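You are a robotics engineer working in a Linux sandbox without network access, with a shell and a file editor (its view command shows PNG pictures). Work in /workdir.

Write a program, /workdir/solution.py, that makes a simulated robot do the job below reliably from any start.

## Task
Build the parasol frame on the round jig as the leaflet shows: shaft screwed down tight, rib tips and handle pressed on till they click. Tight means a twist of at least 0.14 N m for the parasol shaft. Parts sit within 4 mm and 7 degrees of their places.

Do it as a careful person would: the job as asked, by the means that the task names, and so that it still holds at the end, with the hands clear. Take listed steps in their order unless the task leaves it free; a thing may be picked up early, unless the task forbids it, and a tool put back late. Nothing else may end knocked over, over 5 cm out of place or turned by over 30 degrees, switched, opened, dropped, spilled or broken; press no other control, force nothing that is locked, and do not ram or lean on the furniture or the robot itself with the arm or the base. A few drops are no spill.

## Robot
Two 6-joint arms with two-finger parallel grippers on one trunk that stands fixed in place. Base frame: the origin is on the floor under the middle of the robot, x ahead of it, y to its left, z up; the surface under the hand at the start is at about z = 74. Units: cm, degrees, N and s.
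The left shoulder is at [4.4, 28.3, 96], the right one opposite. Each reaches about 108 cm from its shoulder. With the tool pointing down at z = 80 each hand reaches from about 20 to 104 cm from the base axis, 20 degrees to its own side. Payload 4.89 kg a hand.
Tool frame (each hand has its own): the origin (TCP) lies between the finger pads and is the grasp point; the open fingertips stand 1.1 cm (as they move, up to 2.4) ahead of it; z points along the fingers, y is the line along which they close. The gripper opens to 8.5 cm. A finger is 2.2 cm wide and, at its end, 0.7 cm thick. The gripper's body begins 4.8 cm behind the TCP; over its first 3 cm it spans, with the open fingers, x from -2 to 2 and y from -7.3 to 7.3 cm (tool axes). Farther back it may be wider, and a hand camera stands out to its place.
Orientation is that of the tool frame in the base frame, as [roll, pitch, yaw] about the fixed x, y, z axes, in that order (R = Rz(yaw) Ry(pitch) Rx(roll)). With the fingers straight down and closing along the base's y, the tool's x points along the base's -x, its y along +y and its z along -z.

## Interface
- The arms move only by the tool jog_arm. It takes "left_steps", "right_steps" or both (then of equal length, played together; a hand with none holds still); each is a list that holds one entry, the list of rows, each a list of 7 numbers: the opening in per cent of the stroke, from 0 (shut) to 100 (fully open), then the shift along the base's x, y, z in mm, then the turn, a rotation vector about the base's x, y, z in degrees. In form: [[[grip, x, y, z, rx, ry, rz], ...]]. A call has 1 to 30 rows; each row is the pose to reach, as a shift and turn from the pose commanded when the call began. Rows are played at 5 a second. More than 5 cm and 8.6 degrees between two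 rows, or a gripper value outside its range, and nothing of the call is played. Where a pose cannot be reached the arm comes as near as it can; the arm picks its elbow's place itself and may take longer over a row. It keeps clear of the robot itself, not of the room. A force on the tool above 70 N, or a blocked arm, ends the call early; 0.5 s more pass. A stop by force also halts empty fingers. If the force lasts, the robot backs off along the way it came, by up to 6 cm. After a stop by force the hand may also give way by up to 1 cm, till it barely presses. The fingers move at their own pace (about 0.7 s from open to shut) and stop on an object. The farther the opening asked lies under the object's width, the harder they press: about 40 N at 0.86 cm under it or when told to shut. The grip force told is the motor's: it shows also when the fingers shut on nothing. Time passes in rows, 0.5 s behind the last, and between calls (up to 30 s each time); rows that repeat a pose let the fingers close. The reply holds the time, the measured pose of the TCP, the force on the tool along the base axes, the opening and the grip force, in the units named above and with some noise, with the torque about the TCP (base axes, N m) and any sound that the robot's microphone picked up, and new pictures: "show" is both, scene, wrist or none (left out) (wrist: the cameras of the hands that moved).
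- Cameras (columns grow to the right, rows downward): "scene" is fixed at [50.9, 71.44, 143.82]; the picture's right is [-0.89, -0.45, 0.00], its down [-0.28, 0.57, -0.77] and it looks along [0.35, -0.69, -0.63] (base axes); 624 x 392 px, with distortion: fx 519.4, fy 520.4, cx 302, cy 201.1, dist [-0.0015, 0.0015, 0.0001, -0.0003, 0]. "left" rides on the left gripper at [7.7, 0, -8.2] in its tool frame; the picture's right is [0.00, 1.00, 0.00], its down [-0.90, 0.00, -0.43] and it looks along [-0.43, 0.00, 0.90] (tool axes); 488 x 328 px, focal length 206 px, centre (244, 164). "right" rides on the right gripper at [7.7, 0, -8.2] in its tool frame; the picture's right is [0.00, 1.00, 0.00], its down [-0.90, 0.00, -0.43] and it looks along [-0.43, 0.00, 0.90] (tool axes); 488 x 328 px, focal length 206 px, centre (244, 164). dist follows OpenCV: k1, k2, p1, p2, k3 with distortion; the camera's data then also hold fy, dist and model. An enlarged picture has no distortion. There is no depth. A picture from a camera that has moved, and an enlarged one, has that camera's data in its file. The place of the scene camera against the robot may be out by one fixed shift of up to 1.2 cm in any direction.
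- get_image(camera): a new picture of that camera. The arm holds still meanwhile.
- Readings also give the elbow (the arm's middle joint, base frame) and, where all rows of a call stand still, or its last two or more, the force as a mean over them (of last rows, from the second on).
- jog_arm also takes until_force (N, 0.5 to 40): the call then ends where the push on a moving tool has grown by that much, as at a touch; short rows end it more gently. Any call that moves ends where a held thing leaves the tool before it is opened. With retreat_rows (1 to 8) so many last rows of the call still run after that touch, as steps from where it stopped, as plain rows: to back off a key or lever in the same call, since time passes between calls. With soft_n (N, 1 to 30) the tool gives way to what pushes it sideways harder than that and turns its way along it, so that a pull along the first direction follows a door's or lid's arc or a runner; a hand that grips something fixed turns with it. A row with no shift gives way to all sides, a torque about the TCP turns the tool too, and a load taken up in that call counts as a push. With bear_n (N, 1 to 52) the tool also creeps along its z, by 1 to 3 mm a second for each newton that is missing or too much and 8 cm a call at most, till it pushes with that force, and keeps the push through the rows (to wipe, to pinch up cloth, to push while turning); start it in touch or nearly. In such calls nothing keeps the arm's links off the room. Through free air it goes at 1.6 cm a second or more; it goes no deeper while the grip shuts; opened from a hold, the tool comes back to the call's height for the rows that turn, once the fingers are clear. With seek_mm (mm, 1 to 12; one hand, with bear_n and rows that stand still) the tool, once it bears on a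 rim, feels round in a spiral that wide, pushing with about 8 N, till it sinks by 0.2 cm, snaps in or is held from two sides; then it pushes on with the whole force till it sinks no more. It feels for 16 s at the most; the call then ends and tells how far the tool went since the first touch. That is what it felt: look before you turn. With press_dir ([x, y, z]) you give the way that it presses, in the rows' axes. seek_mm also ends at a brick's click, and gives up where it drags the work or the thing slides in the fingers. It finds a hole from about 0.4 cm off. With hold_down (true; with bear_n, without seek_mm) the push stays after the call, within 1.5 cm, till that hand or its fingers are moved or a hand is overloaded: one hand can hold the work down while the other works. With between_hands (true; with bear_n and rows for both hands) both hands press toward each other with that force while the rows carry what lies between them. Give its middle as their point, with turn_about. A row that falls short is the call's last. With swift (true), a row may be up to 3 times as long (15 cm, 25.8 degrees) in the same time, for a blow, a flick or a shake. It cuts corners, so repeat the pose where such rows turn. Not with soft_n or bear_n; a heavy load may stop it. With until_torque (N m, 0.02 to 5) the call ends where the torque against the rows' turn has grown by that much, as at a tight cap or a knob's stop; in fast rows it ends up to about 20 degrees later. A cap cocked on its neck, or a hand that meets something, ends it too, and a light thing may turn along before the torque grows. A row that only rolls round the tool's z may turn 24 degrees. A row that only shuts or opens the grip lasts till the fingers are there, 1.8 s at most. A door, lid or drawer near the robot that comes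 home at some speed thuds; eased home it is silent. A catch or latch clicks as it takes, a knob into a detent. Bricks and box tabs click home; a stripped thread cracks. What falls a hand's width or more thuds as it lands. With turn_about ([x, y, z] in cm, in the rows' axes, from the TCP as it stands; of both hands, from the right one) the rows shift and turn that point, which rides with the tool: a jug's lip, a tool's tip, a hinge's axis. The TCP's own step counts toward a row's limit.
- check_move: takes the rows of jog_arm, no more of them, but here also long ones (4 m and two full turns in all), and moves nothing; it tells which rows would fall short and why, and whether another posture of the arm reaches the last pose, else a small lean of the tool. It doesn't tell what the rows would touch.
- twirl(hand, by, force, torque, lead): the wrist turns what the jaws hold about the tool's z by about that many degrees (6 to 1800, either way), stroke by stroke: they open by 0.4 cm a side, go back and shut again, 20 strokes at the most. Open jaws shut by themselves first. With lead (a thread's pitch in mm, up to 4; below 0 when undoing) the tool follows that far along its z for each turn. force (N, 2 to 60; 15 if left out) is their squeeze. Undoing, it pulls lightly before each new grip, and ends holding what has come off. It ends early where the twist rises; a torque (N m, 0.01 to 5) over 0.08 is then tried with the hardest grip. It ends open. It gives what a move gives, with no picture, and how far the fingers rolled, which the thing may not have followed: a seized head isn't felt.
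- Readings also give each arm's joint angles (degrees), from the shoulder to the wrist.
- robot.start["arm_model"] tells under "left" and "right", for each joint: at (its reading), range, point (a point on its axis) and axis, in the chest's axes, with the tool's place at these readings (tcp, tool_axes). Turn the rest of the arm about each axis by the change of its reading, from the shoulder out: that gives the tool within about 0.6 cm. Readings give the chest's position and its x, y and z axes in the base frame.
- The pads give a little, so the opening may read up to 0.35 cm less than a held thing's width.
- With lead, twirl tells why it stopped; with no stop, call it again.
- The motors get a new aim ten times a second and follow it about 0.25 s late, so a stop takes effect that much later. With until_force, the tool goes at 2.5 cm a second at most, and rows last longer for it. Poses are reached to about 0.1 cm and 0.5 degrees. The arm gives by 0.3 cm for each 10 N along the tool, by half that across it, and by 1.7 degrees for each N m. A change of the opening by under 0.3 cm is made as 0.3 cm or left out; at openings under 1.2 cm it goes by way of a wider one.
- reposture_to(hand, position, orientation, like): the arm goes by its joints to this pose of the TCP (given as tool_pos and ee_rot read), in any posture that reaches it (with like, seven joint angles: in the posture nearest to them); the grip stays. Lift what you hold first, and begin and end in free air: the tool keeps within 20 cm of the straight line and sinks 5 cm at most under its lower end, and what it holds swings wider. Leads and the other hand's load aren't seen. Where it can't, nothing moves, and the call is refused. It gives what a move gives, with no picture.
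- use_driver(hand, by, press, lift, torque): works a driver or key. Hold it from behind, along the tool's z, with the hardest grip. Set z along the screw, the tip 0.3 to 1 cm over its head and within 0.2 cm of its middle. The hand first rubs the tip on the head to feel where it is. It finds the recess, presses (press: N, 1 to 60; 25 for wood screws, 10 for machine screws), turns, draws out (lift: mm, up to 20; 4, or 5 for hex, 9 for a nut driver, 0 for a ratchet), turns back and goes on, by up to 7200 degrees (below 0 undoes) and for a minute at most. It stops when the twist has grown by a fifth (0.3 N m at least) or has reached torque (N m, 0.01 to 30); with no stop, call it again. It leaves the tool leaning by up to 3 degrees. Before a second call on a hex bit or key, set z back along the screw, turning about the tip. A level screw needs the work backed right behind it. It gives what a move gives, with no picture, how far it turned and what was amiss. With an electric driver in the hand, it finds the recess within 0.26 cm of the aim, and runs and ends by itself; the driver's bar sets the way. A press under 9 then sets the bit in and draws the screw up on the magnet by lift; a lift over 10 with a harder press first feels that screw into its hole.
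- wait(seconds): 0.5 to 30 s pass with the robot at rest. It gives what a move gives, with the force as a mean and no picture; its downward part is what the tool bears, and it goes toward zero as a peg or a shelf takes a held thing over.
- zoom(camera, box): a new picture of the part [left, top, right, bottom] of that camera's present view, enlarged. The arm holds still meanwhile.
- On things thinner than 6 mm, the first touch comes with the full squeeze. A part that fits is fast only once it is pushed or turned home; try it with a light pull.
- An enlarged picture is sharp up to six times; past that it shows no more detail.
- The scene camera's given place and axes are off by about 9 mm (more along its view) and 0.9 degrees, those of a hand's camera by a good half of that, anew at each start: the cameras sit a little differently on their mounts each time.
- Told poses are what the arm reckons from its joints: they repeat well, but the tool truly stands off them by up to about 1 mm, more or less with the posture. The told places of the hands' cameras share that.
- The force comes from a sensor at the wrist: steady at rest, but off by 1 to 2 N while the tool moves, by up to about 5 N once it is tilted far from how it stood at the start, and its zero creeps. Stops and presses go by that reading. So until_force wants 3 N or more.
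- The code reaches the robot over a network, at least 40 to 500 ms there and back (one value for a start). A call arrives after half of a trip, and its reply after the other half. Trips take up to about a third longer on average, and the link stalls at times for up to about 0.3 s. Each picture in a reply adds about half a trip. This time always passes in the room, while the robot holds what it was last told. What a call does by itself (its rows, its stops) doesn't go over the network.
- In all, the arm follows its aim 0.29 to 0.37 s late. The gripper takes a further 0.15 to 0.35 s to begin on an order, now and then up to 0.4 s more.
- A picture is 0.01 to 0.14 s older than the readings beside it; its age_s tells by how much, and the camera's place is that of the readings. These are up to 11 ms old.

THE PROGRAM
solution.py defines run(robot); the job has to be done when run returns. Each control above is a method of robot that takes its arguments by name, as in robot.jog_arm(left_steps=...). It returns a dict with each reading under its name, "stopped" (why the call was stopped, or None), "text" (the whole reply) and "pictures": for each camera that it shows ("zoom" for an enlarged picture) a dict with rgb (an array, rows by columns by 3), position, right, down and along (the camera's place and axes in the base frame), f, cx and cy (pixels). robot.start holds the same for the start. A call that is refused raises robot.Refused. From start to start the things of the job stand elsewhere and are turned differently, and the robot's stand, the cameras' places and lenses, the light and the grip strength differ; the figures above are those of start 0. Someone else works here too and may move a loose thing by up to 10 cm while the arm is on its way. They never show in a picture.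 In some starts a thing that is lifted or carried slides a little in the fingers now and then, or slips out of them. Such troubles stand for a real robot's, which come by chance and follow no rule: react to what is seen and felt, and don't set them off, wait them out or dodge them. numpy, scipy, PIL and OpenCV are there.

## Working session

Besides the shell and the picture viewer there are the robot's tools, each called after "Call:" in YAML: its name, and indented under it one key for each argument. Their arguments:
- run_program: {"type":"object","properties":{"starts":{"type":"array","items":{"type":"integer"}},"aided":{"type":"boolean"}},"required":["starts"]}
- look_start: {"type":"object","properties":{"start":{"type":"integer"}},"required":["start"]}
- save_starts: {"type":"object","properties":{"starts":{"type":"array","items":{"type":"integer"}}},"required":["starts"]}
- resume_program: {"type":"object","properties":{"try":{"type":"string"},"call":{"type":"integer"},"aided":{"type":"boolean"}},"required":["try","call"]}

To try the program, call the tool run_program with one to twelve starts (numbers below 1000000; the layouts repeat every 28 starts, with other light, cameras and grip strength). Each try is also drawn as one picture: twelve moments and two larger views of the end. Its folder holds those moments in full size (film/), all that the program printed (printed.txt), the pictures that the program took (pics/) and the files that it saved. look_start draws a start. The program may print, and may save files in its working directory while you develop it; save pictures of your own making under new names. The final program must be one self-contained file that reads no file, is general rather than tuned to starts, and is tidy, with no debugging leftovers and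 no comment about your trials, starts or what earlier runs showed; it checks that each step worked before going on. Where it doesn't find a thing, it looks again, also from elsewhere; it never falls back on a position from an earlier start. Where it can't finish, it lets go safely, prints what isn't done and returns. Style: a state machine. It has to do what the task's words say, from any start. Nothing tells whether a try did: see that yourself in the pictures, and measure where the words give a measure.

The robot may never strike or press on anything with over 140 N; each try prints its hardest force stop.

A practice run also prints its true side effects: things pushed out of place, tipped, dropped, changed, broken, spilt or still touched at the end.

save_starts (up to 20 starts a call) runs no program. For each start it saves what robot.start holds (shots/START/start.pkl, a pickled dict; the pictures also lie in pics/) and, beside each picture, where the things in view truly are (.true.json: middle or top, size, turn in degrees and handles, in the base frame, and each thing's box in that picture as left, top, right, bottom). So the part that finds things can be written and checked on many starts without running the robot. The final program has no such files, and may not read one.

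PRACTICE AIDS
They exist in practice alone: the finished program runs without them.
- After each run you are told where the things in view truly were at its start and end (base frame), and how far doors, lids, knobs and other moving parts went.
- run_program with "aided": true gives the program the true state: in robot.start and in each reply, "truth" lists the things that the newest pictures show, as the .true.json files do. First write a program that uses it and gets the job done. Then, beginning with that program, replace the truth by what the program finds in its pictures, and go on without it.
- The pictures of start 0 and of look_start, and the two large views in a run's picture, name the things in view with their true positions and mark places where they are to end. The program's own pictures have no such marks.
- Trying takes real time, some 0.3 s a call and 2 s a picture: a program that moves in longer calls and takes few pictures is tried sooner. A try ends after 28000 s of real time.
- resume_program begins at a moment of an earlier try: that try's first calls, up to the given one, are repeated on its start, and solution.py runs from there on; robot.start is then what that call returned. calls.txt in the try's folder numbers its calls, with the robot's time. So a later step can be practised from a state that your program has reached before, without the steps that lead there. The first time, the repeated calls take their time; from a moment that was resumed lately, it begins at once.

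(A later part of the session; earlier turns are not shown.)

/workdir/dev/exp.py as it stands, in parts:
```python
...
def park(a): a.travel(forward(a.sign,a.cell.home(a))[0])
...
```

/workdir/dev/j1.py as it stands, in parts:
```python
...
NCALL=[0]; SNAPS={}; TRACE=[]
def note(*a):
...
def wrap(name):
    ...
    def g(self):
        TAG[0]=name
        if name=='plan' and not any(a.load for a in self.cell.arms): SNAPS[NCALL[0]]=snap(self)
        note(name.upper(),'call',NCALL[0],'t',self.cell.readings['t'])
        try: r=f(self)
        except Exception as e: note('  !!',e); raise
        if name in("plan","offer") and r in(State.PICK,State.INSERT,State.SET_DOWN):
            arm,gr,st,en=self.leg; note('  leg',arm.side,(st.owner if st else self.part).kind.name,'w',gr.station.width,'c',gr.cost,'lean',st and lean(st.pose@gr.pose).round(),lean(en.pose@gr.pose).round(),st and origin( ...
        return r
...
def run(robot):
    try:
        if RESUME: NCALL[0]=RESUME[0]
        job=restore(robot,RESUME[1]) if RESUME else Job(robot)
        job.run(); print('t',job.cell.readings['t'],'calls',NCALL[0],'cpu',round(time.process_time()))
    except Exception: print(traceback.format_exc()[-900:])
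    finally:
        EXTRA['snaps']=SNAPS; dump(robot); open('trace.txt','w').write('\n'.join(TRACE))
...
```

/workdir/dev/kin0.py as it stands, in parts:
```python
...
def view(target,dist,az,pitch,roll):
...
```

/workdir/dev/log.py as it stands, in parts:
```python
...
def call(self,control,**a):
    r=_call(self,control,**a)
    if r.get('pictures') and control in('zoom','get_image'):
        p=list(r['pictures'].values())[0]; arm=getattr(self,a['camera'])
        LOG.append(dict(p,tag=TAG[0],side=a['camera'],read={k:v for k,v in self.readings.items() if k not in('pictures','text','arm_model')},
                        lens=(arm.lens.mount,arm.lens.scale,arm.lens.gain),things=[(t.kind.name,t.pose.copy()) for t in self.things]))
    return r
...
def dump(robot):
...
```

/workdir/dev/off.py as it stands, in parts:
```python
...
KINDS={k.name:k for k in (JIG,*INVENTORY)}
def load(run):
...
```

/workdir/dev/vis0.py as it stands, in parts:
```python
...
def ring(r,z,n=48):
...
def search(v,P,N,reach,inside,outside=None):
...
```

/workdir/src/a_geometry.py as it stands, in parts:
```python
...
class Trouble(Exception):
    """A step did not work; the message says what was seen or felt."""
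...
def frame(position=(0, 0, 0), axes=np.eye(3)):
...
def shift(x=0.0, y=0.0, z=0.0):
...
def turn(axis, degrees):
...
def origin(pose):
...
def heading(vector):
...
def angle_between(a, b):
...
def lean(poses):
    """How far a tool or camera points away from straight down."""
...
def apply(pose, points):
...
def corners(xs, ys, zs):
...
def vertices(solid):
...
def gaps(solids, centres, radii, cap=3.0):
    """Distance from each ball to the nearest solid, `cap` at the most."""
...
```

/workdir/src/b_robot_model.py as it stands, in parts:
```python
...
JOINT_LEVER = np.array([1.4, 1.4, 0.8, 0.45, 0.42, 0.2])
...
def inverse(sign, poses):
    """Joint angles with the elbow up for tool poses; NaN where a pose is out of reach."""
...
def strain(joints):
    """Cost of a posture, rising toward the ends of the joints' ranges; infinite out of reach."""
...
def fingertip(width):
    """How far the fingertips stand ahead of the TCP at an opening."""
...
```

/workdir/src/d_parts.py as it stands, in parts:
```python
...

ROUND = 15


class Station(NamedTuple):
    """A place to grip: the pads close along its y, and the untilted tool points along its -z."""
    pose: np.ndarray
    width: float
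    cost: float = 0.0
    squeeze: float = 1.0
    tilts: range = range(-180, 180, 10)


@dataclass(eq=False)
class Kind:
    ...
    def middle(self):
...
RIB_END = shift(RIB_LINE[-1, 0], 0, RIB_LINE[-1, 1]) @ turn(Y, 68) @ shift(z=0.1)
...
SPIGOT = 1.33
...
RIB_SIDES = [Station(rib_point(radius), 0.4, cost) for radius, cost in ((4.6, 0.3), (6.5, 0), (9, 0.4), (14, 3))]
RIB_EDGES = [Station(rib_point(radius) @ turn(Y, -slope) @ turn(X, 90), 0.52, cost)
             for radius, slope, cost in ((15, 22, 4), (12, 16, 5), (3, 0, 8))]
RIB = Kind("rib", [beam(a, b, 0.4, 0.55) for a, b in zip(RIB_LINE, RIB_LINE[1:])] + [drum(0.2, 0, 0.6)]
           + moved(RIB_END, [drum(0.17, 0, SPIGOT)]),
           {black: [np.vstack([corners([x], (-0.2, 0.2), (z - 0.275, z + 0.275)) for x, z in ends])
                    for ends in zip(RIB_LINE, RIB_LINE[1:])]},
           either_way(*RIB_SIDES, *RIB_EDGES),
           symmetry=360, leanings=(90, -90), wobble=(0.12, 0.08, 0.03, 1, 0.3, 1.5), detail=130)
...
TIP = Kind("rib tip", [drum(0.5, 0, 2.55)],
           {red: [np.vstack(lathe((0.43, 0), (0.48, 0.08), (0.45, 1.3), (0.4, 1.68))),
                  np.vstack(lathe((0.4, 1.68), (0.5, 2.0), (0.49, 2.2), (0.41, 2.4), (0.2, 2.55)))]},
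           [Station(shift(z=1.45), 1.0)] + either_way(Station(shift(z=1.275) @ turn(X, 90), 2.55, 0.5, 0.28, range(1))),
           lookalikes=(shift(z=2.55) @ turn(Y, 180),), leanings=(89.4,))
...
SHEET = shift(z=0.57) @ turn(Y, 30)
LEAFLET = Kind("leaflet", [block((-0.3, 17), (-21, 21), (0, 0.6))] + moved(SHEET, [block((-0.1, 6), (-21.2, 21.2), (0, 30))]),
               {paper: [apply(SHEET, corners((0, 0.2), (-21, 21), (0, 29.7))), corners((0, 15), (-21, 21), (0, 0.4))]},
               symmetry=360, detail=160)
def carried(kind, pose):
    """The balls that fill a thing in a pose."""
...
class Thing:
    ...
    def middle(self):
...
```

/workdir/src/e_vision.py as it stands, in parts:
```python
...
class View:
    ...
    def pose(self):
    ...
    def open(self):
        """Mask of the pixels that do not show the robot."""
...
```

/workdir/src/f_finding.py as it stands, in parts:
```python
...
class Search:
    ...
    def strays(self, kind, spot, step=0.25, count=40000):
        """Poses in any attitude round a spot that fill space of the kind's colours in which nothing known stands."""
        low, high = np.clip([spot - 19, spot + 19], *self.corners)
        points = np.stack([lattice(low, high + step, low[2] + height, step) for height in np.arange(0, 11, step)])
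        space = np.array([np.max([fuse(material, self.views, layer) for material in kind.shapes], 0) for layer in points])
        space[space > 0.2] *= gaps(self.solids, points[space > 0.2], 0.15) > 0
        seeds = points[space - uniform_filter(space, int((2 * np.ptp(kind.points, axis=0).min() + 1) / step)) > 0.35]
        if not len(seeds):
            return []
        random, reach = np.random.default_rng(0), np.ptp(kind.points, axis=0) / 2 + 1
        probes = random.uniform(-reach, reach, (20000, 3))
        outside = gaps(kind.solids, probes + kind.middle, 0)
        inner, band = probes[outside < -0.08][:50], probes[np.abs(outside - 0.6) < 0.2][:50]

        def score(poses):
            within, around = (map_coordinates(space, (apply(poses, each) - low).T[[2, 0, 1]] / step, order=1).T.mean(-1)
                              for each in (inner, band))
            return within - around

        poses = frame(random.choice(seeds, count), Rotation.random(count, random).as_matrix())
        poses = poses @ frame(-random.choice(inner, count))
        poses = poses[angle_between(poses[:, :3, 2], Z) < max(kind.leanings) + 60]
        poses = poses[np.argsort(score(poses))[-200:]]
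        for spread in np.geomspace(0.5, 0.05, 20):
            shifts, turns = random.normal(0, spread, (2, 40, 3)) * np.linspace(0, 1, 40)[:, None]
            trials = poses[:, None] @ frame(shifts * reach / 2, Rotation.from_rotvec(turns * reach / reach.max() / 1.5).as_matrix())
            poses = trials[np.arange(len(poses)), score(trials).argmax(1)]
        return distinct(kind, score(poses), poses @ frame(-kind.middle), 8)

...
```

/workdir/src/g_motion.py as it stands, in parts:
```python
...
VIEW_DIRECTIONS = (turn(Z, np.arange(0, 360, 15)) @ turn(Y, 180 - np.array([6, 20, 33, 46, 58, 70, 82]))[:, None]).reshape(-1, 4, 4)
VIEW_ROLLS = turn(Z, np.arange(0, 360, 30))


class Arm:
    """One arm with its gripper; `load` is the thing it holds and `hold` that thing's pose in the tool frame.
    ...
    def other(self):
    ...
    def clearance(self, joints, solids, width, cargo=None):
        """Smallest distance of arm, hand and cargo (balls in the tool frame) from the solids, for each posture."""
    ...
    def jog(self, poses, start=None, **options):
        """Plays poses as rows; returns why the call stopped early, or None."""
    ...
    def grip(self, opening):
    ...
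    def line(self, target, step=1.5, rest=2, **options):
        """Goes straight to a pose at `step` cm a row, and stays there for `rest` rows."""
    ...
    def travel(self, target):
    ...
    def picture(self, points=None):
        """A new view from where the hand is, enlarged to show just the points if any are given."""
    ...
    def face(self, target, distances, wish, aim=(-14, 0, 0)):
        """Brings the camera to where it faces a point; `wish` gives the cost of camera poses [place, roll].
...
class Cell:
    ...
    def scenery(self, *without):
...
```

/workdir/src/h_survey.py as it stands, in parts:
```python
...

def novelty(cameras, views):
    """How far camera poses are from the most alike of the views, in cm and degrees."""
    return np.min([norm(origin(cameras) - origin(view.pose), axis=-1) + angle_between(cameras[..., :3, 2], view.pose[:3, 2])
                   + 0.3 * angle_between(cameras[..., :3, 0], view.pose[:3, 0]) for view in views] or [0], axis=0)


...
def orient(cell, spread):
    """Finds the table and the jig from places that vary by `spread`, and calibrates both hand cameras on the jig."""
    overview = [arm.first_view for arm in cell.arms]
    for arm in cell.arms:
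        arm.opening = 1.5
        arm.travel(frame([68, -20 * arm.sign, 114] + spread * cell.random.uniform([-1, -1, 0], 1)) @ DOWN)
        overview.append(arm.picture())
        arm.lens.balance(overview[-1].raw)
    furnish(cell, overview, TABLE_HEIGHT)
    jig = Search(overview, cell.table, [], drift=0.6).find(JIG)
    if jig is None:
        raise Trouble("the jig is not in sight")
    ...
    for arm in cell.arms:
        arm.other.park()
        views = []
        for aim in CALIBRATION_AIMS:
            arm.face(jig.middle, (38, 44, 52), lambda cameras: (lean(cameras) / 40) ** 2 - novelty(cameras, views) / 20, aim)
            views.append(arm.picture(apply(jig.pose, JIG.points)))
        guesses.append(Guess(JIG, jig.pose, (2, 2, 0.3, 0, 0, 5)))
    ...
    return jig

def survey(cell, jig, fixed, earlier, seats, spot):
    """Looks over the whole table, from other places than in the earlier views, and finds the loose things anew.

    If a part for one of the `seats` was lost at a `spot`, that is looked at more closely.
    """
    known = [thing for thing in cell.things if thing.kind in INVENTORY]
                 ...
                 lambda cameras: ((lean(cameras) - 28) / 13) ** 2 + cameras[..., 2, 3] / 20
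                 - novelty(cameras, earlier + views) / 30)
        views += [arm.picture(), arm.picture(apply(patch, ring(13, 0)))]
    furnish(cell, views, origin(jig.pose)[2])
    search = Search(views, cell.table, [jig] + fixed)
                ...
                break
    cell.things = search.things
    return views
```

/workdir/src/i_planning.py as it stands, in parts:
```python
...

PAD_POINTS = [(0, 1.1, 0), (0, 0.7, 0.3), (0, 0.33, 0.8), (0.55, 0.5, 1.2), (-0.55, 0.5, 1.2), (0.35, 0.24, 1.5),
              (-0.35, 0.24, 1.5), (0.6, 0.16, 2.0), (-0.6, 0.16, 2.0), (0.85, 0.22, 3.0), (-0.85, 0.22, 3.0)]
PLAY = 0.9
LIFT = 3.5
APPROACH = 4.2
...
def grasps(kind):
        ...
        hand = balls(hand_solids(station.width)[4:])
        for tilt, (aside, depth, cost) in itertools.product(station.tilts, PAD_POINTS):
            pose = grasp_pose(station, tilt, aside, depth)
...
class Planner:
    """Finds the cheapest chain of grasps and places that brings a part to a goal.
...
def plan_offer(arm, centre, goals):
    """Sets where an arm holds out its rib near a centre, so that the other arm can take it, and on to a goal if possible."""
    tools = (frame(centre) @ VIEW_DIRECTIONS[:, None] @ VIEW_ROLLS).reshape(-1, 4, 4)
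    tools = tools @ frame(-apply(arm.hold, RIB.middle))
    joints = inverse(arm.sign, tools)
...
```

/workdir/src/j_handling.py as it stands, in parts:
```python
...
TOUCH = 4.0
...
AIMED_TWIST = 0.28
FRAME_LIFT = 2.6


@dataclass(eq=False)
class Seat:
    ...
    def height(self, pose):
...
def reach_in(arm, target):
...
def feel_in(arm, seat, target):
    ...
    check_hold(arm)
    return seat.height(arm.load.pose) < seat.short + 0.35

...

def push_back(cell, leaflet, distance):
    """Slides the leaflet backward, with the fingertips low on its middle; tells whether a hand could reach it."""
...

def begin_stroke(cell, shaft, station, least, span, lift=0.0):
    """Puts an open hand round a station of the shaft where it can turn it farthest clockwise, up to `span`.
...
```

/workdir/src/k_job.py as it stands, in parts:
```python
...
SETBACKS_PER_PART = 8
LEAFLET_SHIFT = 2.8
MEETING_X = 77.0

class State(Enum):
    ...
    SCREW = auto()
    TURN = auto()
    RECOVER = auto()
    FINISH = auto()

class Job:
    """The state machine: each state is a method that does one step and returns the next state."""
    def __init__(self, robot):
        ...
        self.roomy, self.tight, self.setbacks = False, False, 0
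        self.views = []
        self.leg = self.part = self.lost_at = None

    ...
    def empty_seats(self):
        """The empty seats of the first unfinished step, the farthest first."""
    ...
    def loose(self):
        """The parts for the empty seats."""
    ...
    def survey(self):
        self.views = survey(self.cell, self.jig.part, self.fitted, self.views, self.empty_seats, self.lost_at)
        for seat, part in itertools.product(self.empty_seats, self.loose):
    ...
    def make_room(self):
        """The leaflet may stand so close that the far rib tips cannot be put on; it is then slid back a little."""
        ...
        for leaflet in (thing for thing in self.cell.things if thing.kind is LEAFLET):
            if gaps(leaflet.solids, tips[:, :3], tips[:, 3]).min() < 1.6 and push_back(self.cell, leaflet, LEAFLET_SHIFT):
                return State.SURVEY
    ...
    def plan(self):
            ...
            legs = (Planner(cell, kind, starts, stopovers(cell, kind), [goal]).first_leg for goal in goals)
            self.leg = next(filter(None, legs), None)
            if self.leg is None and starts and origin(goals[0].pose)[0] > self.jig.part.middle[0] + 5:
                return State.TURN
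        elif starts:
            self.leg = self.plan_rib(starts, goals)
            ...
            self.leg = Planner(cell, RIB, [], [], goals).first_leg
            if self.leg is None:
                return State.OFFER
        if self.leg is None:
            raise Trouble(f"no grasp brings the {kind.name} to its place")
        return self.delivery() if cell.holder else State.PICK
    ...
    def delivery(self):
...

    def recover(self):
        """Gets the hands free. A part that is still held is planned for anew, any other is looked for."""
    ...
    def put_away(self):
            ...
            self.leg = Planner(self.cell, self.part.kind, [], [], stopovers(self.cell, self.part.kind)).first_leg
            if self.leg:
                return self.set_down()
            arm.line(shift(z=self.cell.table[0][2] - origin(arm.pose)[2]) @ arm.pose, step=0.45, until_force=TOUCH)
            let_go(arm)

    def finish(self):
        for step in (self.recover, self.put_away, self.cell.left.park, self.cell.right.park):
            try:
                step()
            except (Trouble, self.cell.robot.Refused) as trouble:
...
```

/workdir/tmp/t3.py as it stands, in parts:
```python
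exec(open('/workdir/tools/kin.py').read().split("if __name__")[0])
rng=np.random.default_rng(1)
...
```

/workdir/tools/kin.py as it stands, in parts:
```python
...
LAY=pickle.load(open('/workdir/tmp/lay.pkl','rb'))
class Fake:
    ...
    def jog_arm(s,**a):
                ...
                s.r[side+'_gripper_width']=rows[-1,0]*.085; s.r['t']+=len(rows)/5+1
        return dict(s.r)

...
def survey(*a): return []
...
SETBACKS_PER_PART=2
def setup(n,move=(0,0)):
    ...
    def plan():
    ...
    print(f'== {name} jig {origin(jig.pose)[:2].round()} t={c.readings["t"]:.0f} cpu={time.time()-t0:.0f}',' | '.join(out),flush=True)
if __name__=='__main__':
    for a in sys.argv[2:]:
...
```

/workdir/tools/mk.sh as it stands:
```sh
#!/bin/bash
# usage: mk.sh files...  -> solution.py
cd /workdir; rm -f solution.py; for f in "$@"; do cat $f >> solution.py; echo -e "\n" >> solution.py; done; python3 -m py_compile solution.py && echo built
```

```bash
cd /workdir && cat tmp/t3.py; tools/e <<'E'
sub('j_','''    return seat.height(arm.load.pose) < seat.short + 0.35''','''    return seat.height(arm.load.pose) < max(seat.short + 0.35, min(seat.entry / 3, 0.8))''')
sub('d_','''((15, 22, 4), (12, 16, 5), (3, 0, 8))''','''((15, 22, 4), (12, 16, 5), (9.5, 16, 6), (6, 7, 7), (3, 0, 8))''')
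sub('h_','''def novelty(cameras, views):
    """How far camera poses are from the most alike of the views, in cm and degrees."""
    return np.min([norm(origin(cameras) - origin(view.pose), axis=-1) + angle_between(cameras[..., :3, 2], view.pose[:3, 2])
                   + 0.3 * angle_between(cameras[..., :3, 0], view.pose[:3, 0]) for view in views] or [0], axis=0)
''','''def novelty(cameras, used):
    """How far camera poses are from the most alike of those used before, in cm and degrees."""
    return np.min([norm(origin(cameras) - origin(pose), axis=-1) + angle_between(cameras[..., :3, 2], pose[:3, 2])
                   + 0.3 * angle_between(cameras[..., :3, 0], pose[:3, 0]) for pose in used] or [0], axis=0)
''','''            arm.face(jig.middle, (38, 44, 52), lambda cameras: (lean(cameras) / 40) ** 2 - novelty(cameras, views) / 20, aim)
''','''            used = [view.pose for view in views]
            arm.face(jig.middle, (38, 44, 52), lambda cameras: (lean(cameras) / 40) ** 2 - novelty(cameras, used) / 20, aim)
''','''    """Looks over the whole table, from other places than in the earlier views, and finds the loose things anew.

    If a part for one of the `seats` was lost at a `spot`, that is looked at more closely.
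''','''    """Looks over the whole table, from other camera poses than the `earlier` ones, and finds the loose things anew.

    If a part for one of the `seats` was lost at a `spot`, that is looked at more closely. Returns the camera poses.
''','''    views = []
    for patch in sorted''','''    views, used = [], []
    for patch in sorted''','''novelty(cameras, earlier + views) / 30)
        views += [arm.picture(), arm.picture(apply(patch, ring(13, 0)))]
''','''novelty(cameras, earlier + used) / 30)
        views += [arm.picture(), arm.picture(apply(patch, ring(13, 0)))]
        used.append(views[-1].pose)
''','''    cell.things = search.things
    return views''','''    cell.things = search.things
    return used''')
sub('k_','''        self.views = []
''','''        self.viewpoints = []
''','''        self.views = survey(self.cell, self.jig.part, self.fitted, self.views, self.empty_seats, self.lost_at)''','''        self.viewpoints = survey(self.cell, self.jig.part, self.fitted, self.viewpoints, self.empty_seats, self.lost_at)''')
sub('f_','''        poses = poses[np.argsort(score(poses))[-200:]]''','''        poses = poses[np.argsort(np.concatenate([score(some) for some in np.array_split(poses, 10)]))[-200:]]''')
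sub('/workdir/dev/log.py','''LOG.append(dict(p,tag=TAG[0],''','''LOG.append(dict({k:v for k,v in p.items() if k!='rgb'},call=NCALL[0],tag=TAG[0],''')
sub('/workdir/dev/j1.py','''        note(name.upper(),'call',NCALL[0],'t',self.cell.readings['t'])
''','''        note(name.upper(),'call',NCALL[0],'t',self.cell.readings['t'])
        if name in('survey','plan'): EXTRA['snaps']=SNAPS; dump(self.cell.robot); open('trace.txt','w').write('\\n'.join(TRACE))
''','''round(time.process_time()))''','''round(time.process_time()),'MB',__import__('resource').getrusage(0).ru_maxrss//1000)''')
E
cat > tmp/t4.py <<'E'
"""random resting poses of a dropped part: is there a plan?"""
import sys; A=sys.argv[1:]; sys.argv=['x']
exec(open('/workdir/tools/kin.py').read().replace("if __name__=='__main__':","if 0:"))
rng=np.random.default_rng(int(A[2]) if len(A)>2 else 0); K=KINDS[A[0]]; bad=0
for trial in range(int(A[1])):
    n=int(rng.choice(sorted(LAY))); job=setup(n); c=job.cell; jig=job.jig.part; job.roomy=True; job.tight=True
    tips=np.vstack([carried(TIP,jig.pose@r.offset@RIB_END@shift(z=SPIGOT)) for r in job.ribs]); lf=next(t for t in c.things if t.kind is LEAFLET)
    if gaps(lf.solids,tips[:,:3],tips[:,3]).min()<1.6: lf.pose=frame(2.8*lf.pose[:3,0])@lf.pose
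    extra=rng.integers(6) if K in(RIB,TIP) else 0
    while job.empty_seats[0].kind is not K or extra:
        s=job.empty_seats[0]; extra-=s.kind is K; p=job.loose[0]; p.pose=s.pose; s.part=p
    p=job.loose[0]; a,b=p.middle,apply(job.empty_seats[0].pose,K.middle)
    for _ in range(500):
        xy=a+(b-a)*rng.uniform(.2,1.1)+rng.normal(0,4,3); r=norm((xy-jig.middle)[:2]); xy[2]=origin(jig.pose)[2]+(1.2 if r<13.5 else 0)
        rests=K.rests(rng.choice(K.leanings),15); P=frame(xy)@rests[rng.integers(len(rests))]; B=carried(K,P)
        if gaps(c.scenery(p),B[:,:3]+.1*Z,B[:,3]).min()>-.05 and xy[0]>c.table[0][0]+2: break
    p.pose=P; p.stray=True; t=time.time()
    try: st=job.plan(); res=st.name+(' '+job.delivery().name if st is State.PICK else '')
    except Trouble as e: res='FAIL'; bad+=1
    print(n,(p.middle-origin(jig.pose)).round(1),'jigx',origin(jig.pose)[0].round(),'lean',angle_between(P[:3,2],Z).round(),'hd',heading(P[:3,0]).round(),res,round(time.time()-t),flush=True)
print('bad',bad)
E
(timeout 560 python3 tmp/t4.py rib 24 > tmp/o1.txt 2>&1 &) ; export OMP_NUM_THREADS=1; timeout 550 python3 tmp/t4.py "rib tip" 24 > tmp/o2.txt 2>&1; cat tmp/o1.txt tmp/o2.txt
```

```text
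exec(open('/workdir/tools/kin.py').read().split("if __name__")[0])
rng=np.random.default_rng(1)
for n in (0,9,1,5,11,13,4,7):
    job=setup(n); c=job.cell; x,y,z=origin(job.jig.part.pose)
    ribs=[t for t in c.things if t.kind is RIB]; rib=ribs.pop(); skip=rng.integers(6)
    for i,s in enumerate(job.ribs):
        if i!=skip: s.part=ribs.pop(); s.part.pose=s.pose
    while 1:
        R=RIB.rests(rng.choice([90,-90]),10); rib.pose=shift(x+rng.uniform(-15,8),y+rng.uniform(5,30),z)@R[rng.integers(len(R))]
        B=carried(RIB,rib.pose)
        if gaps([s for t in c.things if t is not rib for s in t.solids],B[:,:3],B[:,3]).min()>.3: break
    dry(job,['rib'],n)
11 [-0.2 19.7  0.2] jigx 87.0 lean 90.0 hd -45.0 PICK OFFER 2
7 [ 1.6 18.1  0.2] jigx 87.0 lean 90.0 hd 30.0 FAIL 0
0 [-6.8 -4.5  1.4] jigx 82.0 lean 90.0 hd 45.0 PICK OFFER 5
8 [-10.4  18.8   0.2] jigx 87.0 lean 90.0 hd 120.0 PICK OFFER 1
10 [ 5.2 21.1  0.2] jigx 87.0 lean 90.0 hd 30.0 PICK OFFER 0
7 [4.  6.4 1.4] jigx 87.0 lean 90.0 hd -15.0 PICK OFFER 2
8 [-9.7 12.4  0.2] jigx 87.0 lean 90.0 hd 30.0 PICK OFFER 0
1 [-1.8 -7.1  1.4] jigx 82.0 lean 90.0 hd -15.0 FAIL 2
11 [-11.8  12.5   0.2] jigx 87.0 lean 90.0 hd -150.0 FAIL 0
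7 [6.8 1.2 1.4] jigx 87.0 lean 90.0 hd -30.0 FAIL 1
3 [6.3 9.2 1.4] jigx 82.0 lean 90.0 hd 75.0 PICK OFFER 3
1 [ 7.  19.7  0.2] jigx 82.0 lean 90.0 hd -165.0 PICK OFFER 0
6 [9.9 5.4 1.4] jigx 82.0 lean 90.0 hd -75.0 PICK OFFER 1
1 [12.2 -5.1  1.4] jigx 82.0 lean 90.0 hd -75.0 PICK INSERT 1
3 [-6.2  2.4  1.4] jigx 82.0 lean 90.0 hd 180.0 PICK OFFER 4
10 [-0.7 -8.1  1.4] jigx 87.0 lean 90.0 hd 15.0 PICK OFFER 2
1 [  7.7 -11.9   0.2] jigx 82.0 lean 90.0 hd -120.0 FAIL 1
4 [-0.3 17.   0.2] jigx 92.0 lean 90.0 hd -15.0 FAIL 0
7 [ 7.  -0.   1.4] jigx 87.0 lean 90.0 hd -15.0 FAIL 1
0 [-5.3  0.2  1.4] jigx 82.0 lean 90.0 hd -165.0 FAIL 1
6 [-1.  13.1  1.4] jigx 82.0 lean 90.0 hd 90.0 PICK OFFER 5
13 [ 3.  16.3  0.2] jigx 87.0 lean 90.0 hd 0.0 FAIL 0
9 [ 7.  -3.4  1.4] jigx 87.0 lean 90.0 hd -165.0 FAIL 2
5 [ 0.9 13.4  1.4] jigx 82.0 lean 90.0 hd -165.0 PICK OFFER 5
bad 10
11 [ -5.9 -28.    0.5] jigx 87.0 lean 89.0 hd -135.0 PICK INSERT 0
12 [-5.1  5.5  1.7] jigx 82.0 lean 89.0 hd -150.0 FAIL 17
9 [ 14.4 -15.2   0.5] jigx 87.0 lean 89.0 hd 30.0 PICK SET_DOWN 1
12 [ 11.2 -11.7   0.5] jigx 82.0 lean 89.0 hd 165.0 PICK INSERT 0
13 [-15.   -2.1   0.5] jigx 87.0 lean 89.0 hd -15.0 PICK SET_DOWN 7
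12 [ 12.1 -12.5   0.5] jigx 82.0 lean 89.0 hd -105.0 TURN 6
12 [ -4.2 -18.    0.5] jigx 82.0 lean 89.0 hd -30.0 PICK INSERT 0
7 [ -7.7 -22.1   0.5] jigx 87.0 lean 89.0 hd 15.0 PICK INSERT 0
1 [ -6.3 -20.7   0.5] jigx 82.0 lean 89.0 hd -75.0 PICK INSERT 0
9 [ -6.2 -25.6   0.5] jigx 87.0 lean 89.0 hd -90.0 PICK INSERT 0
0 [ -1.6 -18.4   0.5] jigx 82.0 lean 89.0 hd 135.0 FAIL 4
12 [-10.5 -20.1   0.5] jigx 82.0 lean 89.0 hd 180.0 PICK INSERT 0
8 [-17.8 -10.2   0.5] jigx 87.0 lean 89.0 hd -30.0 PICK INSERT 0
8 [-15.2   1.1   0.5] jigx 87.0 lean 89.0 hd 75.0 PICK INSERT 1
11 [7.2 6.6 1.7] jigx 87.0 lean 89.0 hd 135.0 PICK SET_DOWN 2
1 [-9.3 -9.7  1.7] jigx 82.0 lean 89.0 hd 15.0 PICK INSERT 1
13 [-11.5 -16.9   0.5] jigx 87.0 lean 89.0 hd -30.0 PICK INSERT 0
3 [ -6.1 -11.3   1.7] jigx 82.0 lean 89.0 hd 150.0 PICK INSERT 1
7 [-13.8 -18.9   0.5] jigx 87.0 lean 89.0 hd 45.0 PICK INSERT 0
7 [ -9.7 -14.9   0.5] jigx 87.0 lean 89.0 hd -30.0 PICK INSERT 0
3 [ 4.3 22.8  0.5] jigx 82.0 lean 89.0 hd 75.0 PICK SET_DOWN 6
12 [ -5.4 -25.8   0.5] jigx 82.0 lean 89.0 hd 75.0 PICK INSERT 0
10 [-10.8  -2.2   1.7] jigx 87.0 lean 89.0 hd -75.0 PICK SET_DOWN 11
8 [-10.6 -28.2   0.5] jigx 87.0 lean 89.0 hd -15.0 PICK SET_DOWN 4
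bad 2
```

```bash
cd /workdir && tools/e <<'E'
sub('i_',('PAD_POINTS = [','PLAY = 0.9'),'',
 'itertools.product(station.tilts, PAD_POINTS)','itertools.product(station.tilts, station.pad_points)',
 '(frame(centre) @ VIEW_DIRECTIONS[:, None] @ VIEW_ROLLS).reshape(-1, 4, 4)\n    tools = tools @ frame(','frame(centre) @ ATTITUDES @ frame(')
sub('d_','''ROUND = 15

''','''ROUND = 15
PAD_MIDDLE = ((0, 1.1, 0), (0, 0.7, 0.3), (0, 0.33, 0.8))
PAD_SIDES = tuple((side * aside, depth, cost) for side in (-1, 1)
                  for aside, depth, cost in ((0.55, 0.5, 1.2), (0.35, 0.24, 1.5), (0.6, 0.16, 2.0), (0.85, 0.22, 3.0)))
PAD_EDGE = ((0, 0.16, 2.0), (-0.98, 0.11, 3.0), (0.98, 0.11, 3.0))

''','''    """A place to grip: the pads close along its y, and the untilted tool points along its -z."""''',
'''    """A place to grip: the pads close along its y, and the untilted tool points along its -z.

    `pad_points` tell where it may lie on the pads, as (aside from their middle line, behind their ends, cost).
    """''','''    tilts: range = range(-180, 180, 10)
''','''    tilts: range = range(-180, 180, 10)
    pad_points: tuple = PAD_MIDDLE + PAD_SIDES
''','@ turn(X, 90), 0.52, cost)','@ turn(X, 90), 0.52, cost, pad_points=PAD_MIDDLE + PAD_EDGE)')
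sub('g_','''VIEW_ROLLS = turn(Z, np.arange(0, 360, 30))
''','''VIEW_ROLLS = turn(Z, np.arange(0, 360, 30))
ATTITUDES = (VIEW_DIRECTIONS[:, None] @ VIEW_ROLLS).reshape(-1, 4, 4)
''')
sub('j_',('def push_back(','def begin_stroke('),'''def plan_shove(arm, thing, start, way, distance):
    """The cost and the first and last tool pose of the best stroke that slides a thing along a way.

    The lowest corner of the fingertips starts at the height of `start`, and they meet the thing first.
    """
    tips = apply(ATTITUDES, corners((-1.1, 1.1), (-1.2, 1.2), [0]))
    tools = frame(start - tips[..., 2].min(1, keepdims=True) * Z) @ ATTITUDES @ shift(z=-fingertip(1))
    poses = np.stack([tools @ shift(z=-APPROACH)] + [frame(share * (distance + 2.5) * way) @ tools for share in (0, 0.5, 1)])
    joints = inverse(arm.sign, poses)
    costs = strain(joints).max(0) + np.abs(lean(tools) - 30) / 20 + 3 * np.abs(tools[:, :3, 1] @ way) - tools[:, :3, 2] @ way
    order = np.argsort(costs)[:min(np.isfinite(costs).sum(), 400)]
    for postures in joints:
        if len(order):
            order = order[arm.clearance(postures[order], arm.cell.scenery(thing) + arm.other.parked, 1) > 0.1]
    for i in order[:20]:
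        lengths = np.arange(0, 3, 0.1)
        room = arm.clearance(inverse(arm.sign, frame(np.outer(lengths, way)) @ tools[i]), thing.solids, 1)
        if room[0] > 0.3 and room[-1] < 0:
            return costs[i], tools[i], frame((lengths[np.argmax(room < 0)] + distance) * way) @ tools[i]
    return np.inf, None, None


def shove(cell, thing, strokes, distance, force):
    """Slides a thing with the fingertips, by the best of the strokes (start, way, cost); tells whether a hand could."""
    plans = [(fee + cost, arm, way, ends) for (start, way, fee), arm in itertools.product(strokes, cell.arms)
             for cost, *ends in [plan_shove(arm, thing, start, way, distance)]]
    cost, arm, way, (first, last) = min(plans, key=itemgetter(0))
    if np.isinf(cost):
        return False
    arm.other.park()
    arm.opening = 1
    arm.travel(first @ shift(z=-APPROACH))
    reach_in(arm, first)
    arm.line(last, step=0.25, until_force=force)
    arm.line(first)
    arm.line(first @ shift(z=-APPROACH))
    thing.pose = frame(distance * way) @ thing.pose
    return True


def push_back(cell, leaflet):
    """Slides the leaflet backward, with the fingertips low on its middle."""
    strokes = [(apply(leaflet.pose @ SHEET, [-2.2, 0, height]), leaflet.pose[:3, 0], height / 3) for height in (2, 5.5)]
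    return shove(cell, leaflet, strokes, LEAFLET_SHIFT, 4 * TOUCH)


def push_free(cell, part):
    """Slides a part a little toward where there is more room to take it."""
    body, solids, strokes = carried(part.kind, part.pose), cell.scenery(part), []
    bottom = apply(part.pose, part.kind.points)[:, 2].min()
    for way in ring(1, 0, 12):
        *point, radius = body[np.argmin(norm(body[:, :3] - part.middle + 0.3 * way + cell.random.normal(0, 0.5, 3), axis=1))]
        start = point - (radius + 2.4) * way
        start[2] = max(bottom + 0.17, point[2] - 0.5)
        blocked = -gaps(solids, body[:, :3] + 0.3 * Z + np.multiply.outer([0.5, 1], NUDGE * way)[:, None], body[:, 3], cap=0).min()
        goal = part.middle + NUDGE * way
        if goal[0] > cell.table[0][0] + 4:
            strokes.append((start, way, 12 * blocked + 2 * way[0] - 2 * gaps(solids, goal[None] + 7 * Z, 0, cap=7)[0]))
    return shove(cell, part, strokes, NUDGE, 1.5 * TOUCH)


''','''FRAME_LIFT = 2.6
''','''FRAME_LIFT = 2.6
LEAFLET_SHIFT = 2.8
NUDGE = 3.5
''')
sub('k_','''LEAFLET_SHIFT = 2.8
''','','push_back(self.cell, leaflet, LEAFLET_SHIFT)','push_back(self.cell, leaflet)',
'''    TURN = auto()
''','''    TURN = auto()
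    NUDGE = auto()
''','''            self.leg = next(filter(None, legs), None)
            if self.leg is None and starts and origin(goals[0].pose)[0] > self.jig.part.middle[0] + 5:
                return State.TURN
''','''            self.leg = next(filter(None, legs), None)
''','''        if self.leg is None:
            raise Trouble(f"no grasp brings the {kind.name} to its place")
        return self.delivery() if cell.holder else State.PICK
''','''        if self.leg:
            return self.delivery() if cell.holder else State.PICK
        if starts and not Planner(cell, kind, starts, [], starts).first_leg:
            self.part = starts[0].owner
            return State.NUDGE
        if starts and kind is TIP and origin(goals[0].pose)[0] > self.jig.part.middle[0] + 5:
            return State.TURN
        raise Trouble(f"no grasp brings the {kind.name} to its place")
''','''    def recover(self):''','''    def nudge(self):
        """Pushes a part that the fingers cannot get round, and looks for it anew."""
        if not push_free(self.cell, self.part):
            raise Trouble(f"no hand reaches the {self.part.kind.name}")
        self.setbacks += 0.5
        return State.RECOVER if self.setbacks < SETBACKS_PER_PART else State.FINISH

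    def recover(self):''')
sub('/workdir/tmp/t4.py',"""    try: st=job.plan(); res=st.name+(' '+job.delivery().name if st is State.PICK else '')
""","""    try:
        st=job.plan(); res=''
        for k in range(4):
            if st is not State.NUDGE: break
            m=p.middle; job.nudge(); res+='nudge%s '%(p.middle-m)[:2].round(); st=job.plan()
        res+=st.name+(' '+job.delivery().name if st is State.PICK else '')
""","res='FAIL'","res+=' FAIL '+str(e)")
sub('/workdir/tools/kin.py',"        return dict(s.r)","        return dict(s.r,stopped=None)")
E
export OMP_NUM_THREADS=1; (timeout 560 python3 tmp/t4.py rib 24 > tmp/o1.txt 2>&1 &) ; timeout 550 python3 tmp/t4.py "rib tip" 12 > tmp/o2.txt 2>&1; sleep 20; cat tmp/o1.txt; grep -v "[0-9] PICK" tmp/o2.txt
```

```text
11 [-0.2 19.7  0.2] jigx 87.0 lean 90.0 hd -45.0 PICK OFFER 2
7 [ 1.6 18.1  0.2] jigx 87.0 lean 90.0 hd 30.0  FAIL no hand reaches the rib 3
0 [-6.8 -4.5  1.4] jigx 82.0 lean 90.0 hd 45.0 PICK OFFER 2
8 [-10.4  18.8   0.2] jigx 87.0 lean 90.0 hd 120.0 PICK INSERT 0
10 [ 5.2 21.1  0.2] jigx 87.0 lean 90.0 hd 30.0 PICK OFFER 1
7 [4.  6.4 1.4] jigx 87.0 lean 90.0 hd -15.0 PICK OFFER 1
8 [-9.7 12.4  0.2] jigx 87.0 lean 90.0 hd 30.0 PICK OFFER 1
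1 [-1.8 -7.1  1.4] jigx 82.0 lean 90.0 hd -15.0 PICK OFFER 1
11 [-11.8  12.5   0.2] jigx 87.0 lean 90.0 hd -150.0 PICK INSERT 0
7 [6.8 1.2 1.4] jigx 87.0 lean 90.0 hd -30.0 PICK OFFER 1
3 [6.3 9.2 1.4] jigx 82.0 lean 90.0 hd 75.0 PICK OFFER 3
1 [ 7.  19.7  0.2] jigx 82.0 lean 90.0 hd -165.0 PICK INSERT 1
6 [9.9 5.4 1.4] jigx 82.0 lean 90.0 hd -75.0 PICK OFFER 1
1 [12.2 -5.1  1.4] jigx 82.0 lean 90.0 hd -75.0 PICK INSERT 0
3 [-6.2  2.4  1.4] jigx 82.0 lean 90.0 hd 180.0 PICK INSERT 1
10 [-0.7 -8.1  1.4] jigx 87.0 lean 90.0 hd 15.0 PICK OFFER 1
1 [  7.7 -11.9   0.2] jigx 82.0 lean 90.0 hd -120.0 PICK OFFER 1
4 [-0.3 17.   0.2] jigx 92.0 lean 90.0 hd -15.0  FAIL no hand reaches the rib 2
7 [ 7.  -3.5  1.4] jigx 87.0 lean 90.0 hd -15.0 nudge[ 0. -4.]  FAIL no hand reaches the rib 6
0 [-5.3  0.2  1.4] jigx 82.0 lean 90.0 hd -165.0  FAIL no hand reaches the rib 5
6 [-1.  13.1  1.4] jigx 82.0 lean 90.0 hd 90.0 PICK OFFER 3
13 [ 3.  16.3  0.2] jigx 87.0 lean 90.0 hd 0.0 PICK OFFER 1
9 [ 7.  -3.4  1.4] jigx 87.0 lean 90.0 hd -165.0 PICK OFFER 1
5 [ 0.9 13.4  1.4] jigx 82.0 lean 90.0 hd -165.0 PICK INSERT 1
bad 4
12 [-3.3  2.5  1.7] jigx 82.0 lean 89.0 hd -150.0 nudge[ 2. -3.]  FAIL no hand reaches the rib tip 42
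12 [ 10.4 -15.5   0.5] jigx 82.0 lean 89.0 hd -105.0 nudge[-2. -3.] PICK INSERT 8
0 [ -1.6 -18.4   0.5] jigx 82.0 lean 89.0 hd 135.0  FAIL no hand reaches the rib tip 7
bad 2
```

```bash
cd /workdir && cat >> tools/kin.py <<'E'
def top(c,hl=None,ctr=None,span=50,S=8):
    im=np.full((span*S,span*S,3),235,'u1'); ctr=hl.middle if ctr is None else ctr
    px=lambda P:np.rint(np.stack([ctr[1]-P[:,1],ctr[0]-P[:,0]],1)*S+span*S/2).astype('i4')
    So=[(vertices(s),t is hl) for t in c.things for s in t.solids]
    for V,h in sorted(So,key=lambda v:v[0][:,2].max()+100*v[1]):
        z=np.clip((V[:,2].max()-74)/12,0,1); cv2.fillConvexPoly(im,cv2.convexHull(px(V)),(0,0,255) if h else (int(220-100*z),int(220-220*z),int(200-200*z)))
    return im
E
python3 - <<'E'
s=open('/workdir/tools/kin.py').read()
a=s.index("if __name__"); b=s.index("def top(")
open('/workdir/tools/kin.py','w').write(s[:a]+s[b:]+s[a:b])
s=open('/workdir/tmp/t4.py').read()
s=s.replace("    p.pose=P; p.stray=True; t=time.time()\n","    p.pose=P; p.stray=True; t=time.time()\n    if len(A)>3 and str(trial) not in A[3].split(','): continue\n    IM.append(top(c,p))\n").replace("bad=0\n","bad=0; IM=[]\n",1).replace("print(n,","print(trial,n,")
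s+="if len(A)>3: cv2.imwrite('/workdir/tmp/m.png',np.hstack(IM))\n"
open('/workdir/tmp/t4.py','w').write(s)
E
export OMP_NUM_THREADS=1; python3 tmp/t4.py rib 24 0 1,17,18,19
```

```text
1 7 [ 1.6 18.1  0.2] jigx 87.0 lean 90.0 hd 30.0  FAIL no hand reaches the rib 4
17 4 [-0.3 17.   0.2] jigx 92.0 lean 90.0 hd -15.0  FAIL no hand reaches the rib 2
18 7 [ 7.  -3.5  1.4] jigx 87.0 lean 90.0 hd -15.0 nudge[ 0. -4.]  FAIL no hand reaches the rib 6
19 0 [-5.3  0.2  1.4] jigx 82.0 lean 90.0 hd -165.0  FAIL no hand reaches the rib 5
bad 4
```

View /workdir/tmp/m.png

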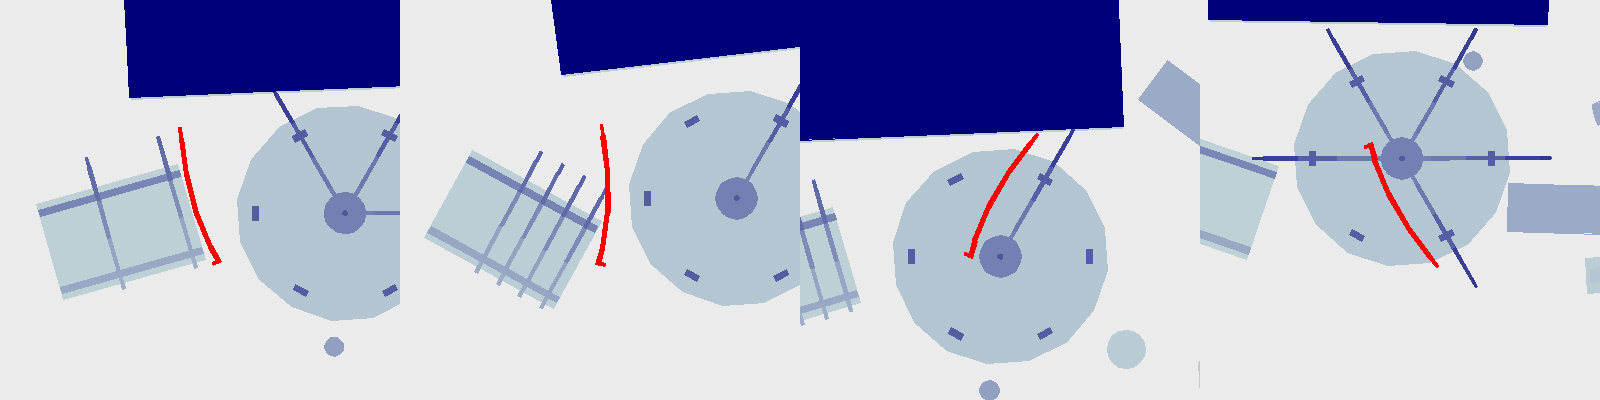

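```bash
cd /workdir && tools/e <<'E'
sub('j_',('def plan_shove(','def begin_stroke('),'''def plan_shove(arm, thing, point, way, distance):
    """The cost and the first and last tool pose of the best stroke that slides a thing along a way.

    The fingertips start just before a point of the thing, with their lowest corner at its height.
    """
    tips = apply(ATTITUDES, corners((-1.1, 1.1), (-0.9, 0.9), [0]))
    offsets = tips[..., 2].min(1, keepdims=True) * Z + ((tips @ way).max(1, keepdims=True) + 0.7) * way
    tools = frame(point - offsets) @ ATTITUDES @ shift(z=-fingertip(0))
    poses = [tools @ shift(z=-APPROACH)] + [frame(share * (distance + 0.7) * way) @ tools for share in (0, 0.5, 1)]
    joints = inverse(arm.sign, np.array(poses))
    costs = strain(joints).max(0) + np.abs(lean(tools) - 30) / 20 + np.abs(tools[:, :3, 1] @ way) - tools[:, :3, 2] @ way
    order = np.argsort(costs)[:min(np.isfinite(costs).sum(), 600)]
    solids = arm.cell.scenery(thing) + arm.other.parked
    for postures, more in zip(joints, (thing.solids, thing.solids, [], [])):
        if len(order):
            order = order[arm.clearance(postures[order], solids + more, 0) > 0.1]
    for i in order[:10]:
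        lengths = np.arange(0, 2, 0.1)
        touching = arm.clearance(inverse(arm.sign, frame(np.outer(lengths, way)) @ tools[i]), thing.solids, 0) < 0
        if touching.any():
            return costs[i], tools[i], frame((lengths[touching.argmax()] + distance) * way) @ tools[i]
    return np.inf, None, None


def shove(cell, thing, strokes, distance, force):
    """Slides a thing with shut fingers, by the first of the strokes (point, way) that a hand can make, if any."""
    for point, way in strokes:
        plans = [(*plan_shove(arm, thing, point, way, distance), arm) for arm in cell.arms]
        cost, first, last, arm = min(plans, key=itemgetter(0))
        if np.isfinite(cost):
            arm.other.park()
            arm.opening = 0
            arm.travel(first @ shift(z=-APPROACH))
            reach_in(arm, first)
            arm.line(last, step=0.25, until_force=force)
            arm.line(first)
            arm.line(first @ shift(z=-APPROACH))
            thing.pose = frame(distance * way) @ thing.pose
            return True
    return False


def push_back(cell, leaflet):
    """Slides the leaflet backward, with the fingertips low on its middle."""
    strokes = [(apply(leaflet.pose @ SHEET, [-0.3, 0, height]), leaflet.pose[:3, 0]) for height in (2, 5.5)]
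    return shove(cell, leaflet, strokes, LEAFLET_SHIFT, 4 * TOUCH)


def push_free(cell, part):
    """Slides a part a little toward where there is more room to take it."""
    body, solids, rated = carried(part.kind, part.pose), cell.scenery(part), []
    bottom = apply(part.pose, part.kind.points)[:, 2].min()
    for way, (*centre, radius) in zip(ring(1, 0, 60), cell.random.choice(body[body[:, 3] > 0], 60)):
        path = body[:, :3] + 0.3 * Z + np.multiply.outer([0.5, 1], NUDGE * way)[:, None]
        blocked, goal = -gaps(solids, path, body[:, 3], cap=0).min(), part.middle + NUDGE * way
        room = gaps(solids, goal + np.outer([4, 8], Z), 0, cap=8).sum()
        point = np.append((centre - radius * way)[:2], max(bottom + 0.17, centre[2] - 0.5))
        if goal[0] > cell.table[0][0] + 4:
            rated.append((8 * blocked + 2 * way[0] - room + norm(centre - part.middle) / 4, point, way))
    return shove(cell, part, [stroke for _, *stroke in sorted(rated, key=itemgetter(0))], NUDGE, 1.5 * TOUCH)


''','NUDGE = 3.5','NUDGE = 3.0')
E
export OMP_NUM_THREADS=1; (timeout 560 python3 tmp/t4.py rib 24 0 1,17,18,19 > tmp/o1.txt 2>&1 &) ; timeout 550 python3 tmp/t4.py "rib tip" 12 0 1,5,10 > tmp/o2.txt 2>&1; sleep 20; cat tmp/o1.txt; grep -v "[0-9] PICK" tmp/o2.txt
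```

```text
1 7 [-1.4 17.4  0.2] jigx 87.0 lean 90.0 hd 30.0 nudge[-3. -1.] PICK OFFER 4
17 4 [-2.7 15.3  0.2] jigx 92.0 lean 90.0 hd -15.0 nudge[-2. -2.] PICK OFFER 3
18 7 [5.5 2.6 1.4] jigx 87.0 lean 90.0 hd -15.0 nudge[-2.  3.] PICK OFFER 3
19 0 [-8.2  0.5  1.4] jigx 82.0 lean 90.0 hd -165.0 nudge[-3.  0.] PICK OFFER 3
bad 0
1 12 [-6.6  8.1  1.7] jigx 82.0 lean 89.0 hd -150.0 nudge[-2.  3.] PICK INSERT 24
5 12 [  9.5 -14.    0.5] jigx 82.0 lean 89.0 hd -105.0 nudge[-3. -2.] PICK INSERT 7
10 0 [ -1.6 -21.4   0.5] jigx 82.0 lean 89.0 hd 135.0 nudge[ 0. -3.] PICK INSERT 6
bad 0
```

```bash
cd /workdir && cat > dev/fault.py <<'E'
CHANCE={'rib':.35,'crown':.4,'keeper disc':.6,'shaft':.5,'runner':.5,'handle':.35,'rib tip':.17}
FAULT=dict(armed=False,rng=None,last=-1)
_follow=Arm.follow
def follow(self,way):
    if self.load and FAULT['armed']:
        FAULT['armed']=False; nodes=np.vstack([self.joints,way]); s=np.r_[0,np.cumsum(norm(np.diff(nodes,axis=0)*JOINT_LEVER,axis=1))]
        at=s[-1]*np.clip(FAULT['rng'].uniform(-.05,1.05),.001,.999); k=np.searchsorted(s,at)
        _follow(self,list(nodes[1:k])+[np.array([np.interp(at,s,c) for c in nodes.T])])
        print('inject',self.load.kind.name,self.load.middle.round(),NCALL[0]); self.grip(self.width+1.6); self.jog([self.pose]*5)
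        raise Trouble('-')
    return _follow(self,way)
Arm.follow=follow
_pick=Job.pick
def pick_(self):
    FAULT['rng']=FAULT['rng'] or np.random.default_rng(int(1e6*self.jig.part.pose[0,3]))
    r=_pick(self)
    if r is not State.PLAN and FAULT['last']!=len(self.fitted) and FAULT['rng'].random()<CHANCE[self.part.kind.name]: FAULT['armed']=True; FAULT['last']=len(self.fitted)
    return r
Job.pick=pick_
E
cat > tmp/t5.py <<'E'
import sys; sys.argv=['x']
exec(open('/workdir/tools/kin.py').read().replace("if __name__=='__main__':","if 0:"))
_l=Arm.line
def line(s,t,**k):
    if k.get('until_force')==16: print('   ',s.side,'lean',lean(t).round(),'from',origin(s.pose),'len',norm(origin(t)-origin(s.pose)).round(1),'tip',apply(s.pose,[0,0,2.4]),'z',t[:3,2],'y',t[:3,1])
    return _l(s,t,**k)
Arm.line=line
for n in sorted(LAY):
    job=setup(n); t=time.time(); lf=next(t for t in job.cell.things if t.kind is LEAFLET); print(n,origin(lf.pose),job.make_room(),round(time.time()-t))
E
python3 tmp/t5.py
```

```text
0 [99.34  3.97 74.06] State.PLAN 0
1 [98.98 -9.96 74.03] State.PLAN 0
2 [100.21  -9.91  73.92] State.PLAN 0
3 [98.63  3.17 74.05] State.PLAN 0
4 [107.45  -3.44  74.03] State.PLAN 0
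    right lean 33.0 from [96.27 -3.75 79.29] len 4.6 tip [97.54 -3.41 77.28] z [ 0.53  0.14 -0.84] y [0.18 0.95 0.27]
5 [98.51 -3.48 74.08] State.SURVEY 0
6 [97.89 -0.11 73.99] State.PLAN 0
7 [102.75   6.85  74.05] State.PLAN 0
    right lean 46.0 from [99.25 -6.77 78.75] len 4.5 tip [100.11  -5.28  77.08] z [ 0.36  0.62 -0.69] y [0.35 0.6  0.72]
   UNREACH right [103.49  -6.57  78.76  40.33 150.5   63.88]
8 [101.33  -5.24  74.  ] State.SURVEY 0
9 [104.73   2.92  74.01] State.PLAN 0
10 [104.24   0.28  74.03] State.PLAN 0
    right lean 46.0 from [100.83  -7.53  82.14] len 4.6 tip [102.33  -6.66  80.47] z [ 0.62  0.36 -0.69] y [-0.13  0.92  0.36]
11 [101.42  -6.74  73.99] State.SURVEY 0
12 [97.52 -9.78 73.97] State.PLAN 0
    left lean 33.0 from [98.05 12.01 79.28] len 4.7 tip [99.32 11.67 77.27] z [ 0.53 -0.14 -0.84] y [ 0.18 -0.95  0.27]
13 [100.33  11.69  74.07] State.SURVEY 0
```

```bash
cd /workdir && tools/e <<'E'
sub('j_','''        if touching.any():
            return costs[i], tools[i], frame((lengths[touching.argmax()] + distance) * way) @ tools[i]
''','''        last = frame((lengths[touching.argmax()] + distance) * way) @ tools[i]
        if touching.any() and strain(inverse(arm.sign, last)) < 6:
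            return costs[i], tools[i], last
''','[-0.3, 0, height]','[0, 0, height]')
E
python3 tmp/t5.py | grep -v PLAN; tools/mk.sh src/*.py dev/log.py dev/j1.py dev/fault.py; mkdir -p bak/src_05; cp src/*.py bak/src_05/
```

```text
    right lean 33.0 from [96.6  -4.07 79.14] len 4.1 tip [97.74 -3.42 77.13] z [ 0.47  0.27 -0.84] y [-0.07  0.96  0.27]
5 [98.51 -3.48 74.08] State.SURVEY 0
    right lean 58.0 from [100.74  -5.69  81.79] len 4.5 tip [102.71  -5.16  80.51] z [ 0.82  0.22 -0.53] y [0.03 0.91 0.42]
8 [101.33  -5.24  74.  ] State.SURVEY 0
    right lean 46.0 from [101.09  -7.51  81.99] len 4.3 tip [102.59  -6.64  80.32] z [ 0.62  0.36 -0.69] y [-0.13  0.92  0.36]
11 [101.42  -6.74  73.99] State.SURVEY 0
    left lean 33.0 from [98.31 12.01 79.13] len 4.3 tip [99.58 11.67 77.12] z [ 0.53 -0.14 -0.84] y [ 0.18 -0.95  0.27]
13 [100.33  11.69  74.07] State.SURVEY 0
built
```

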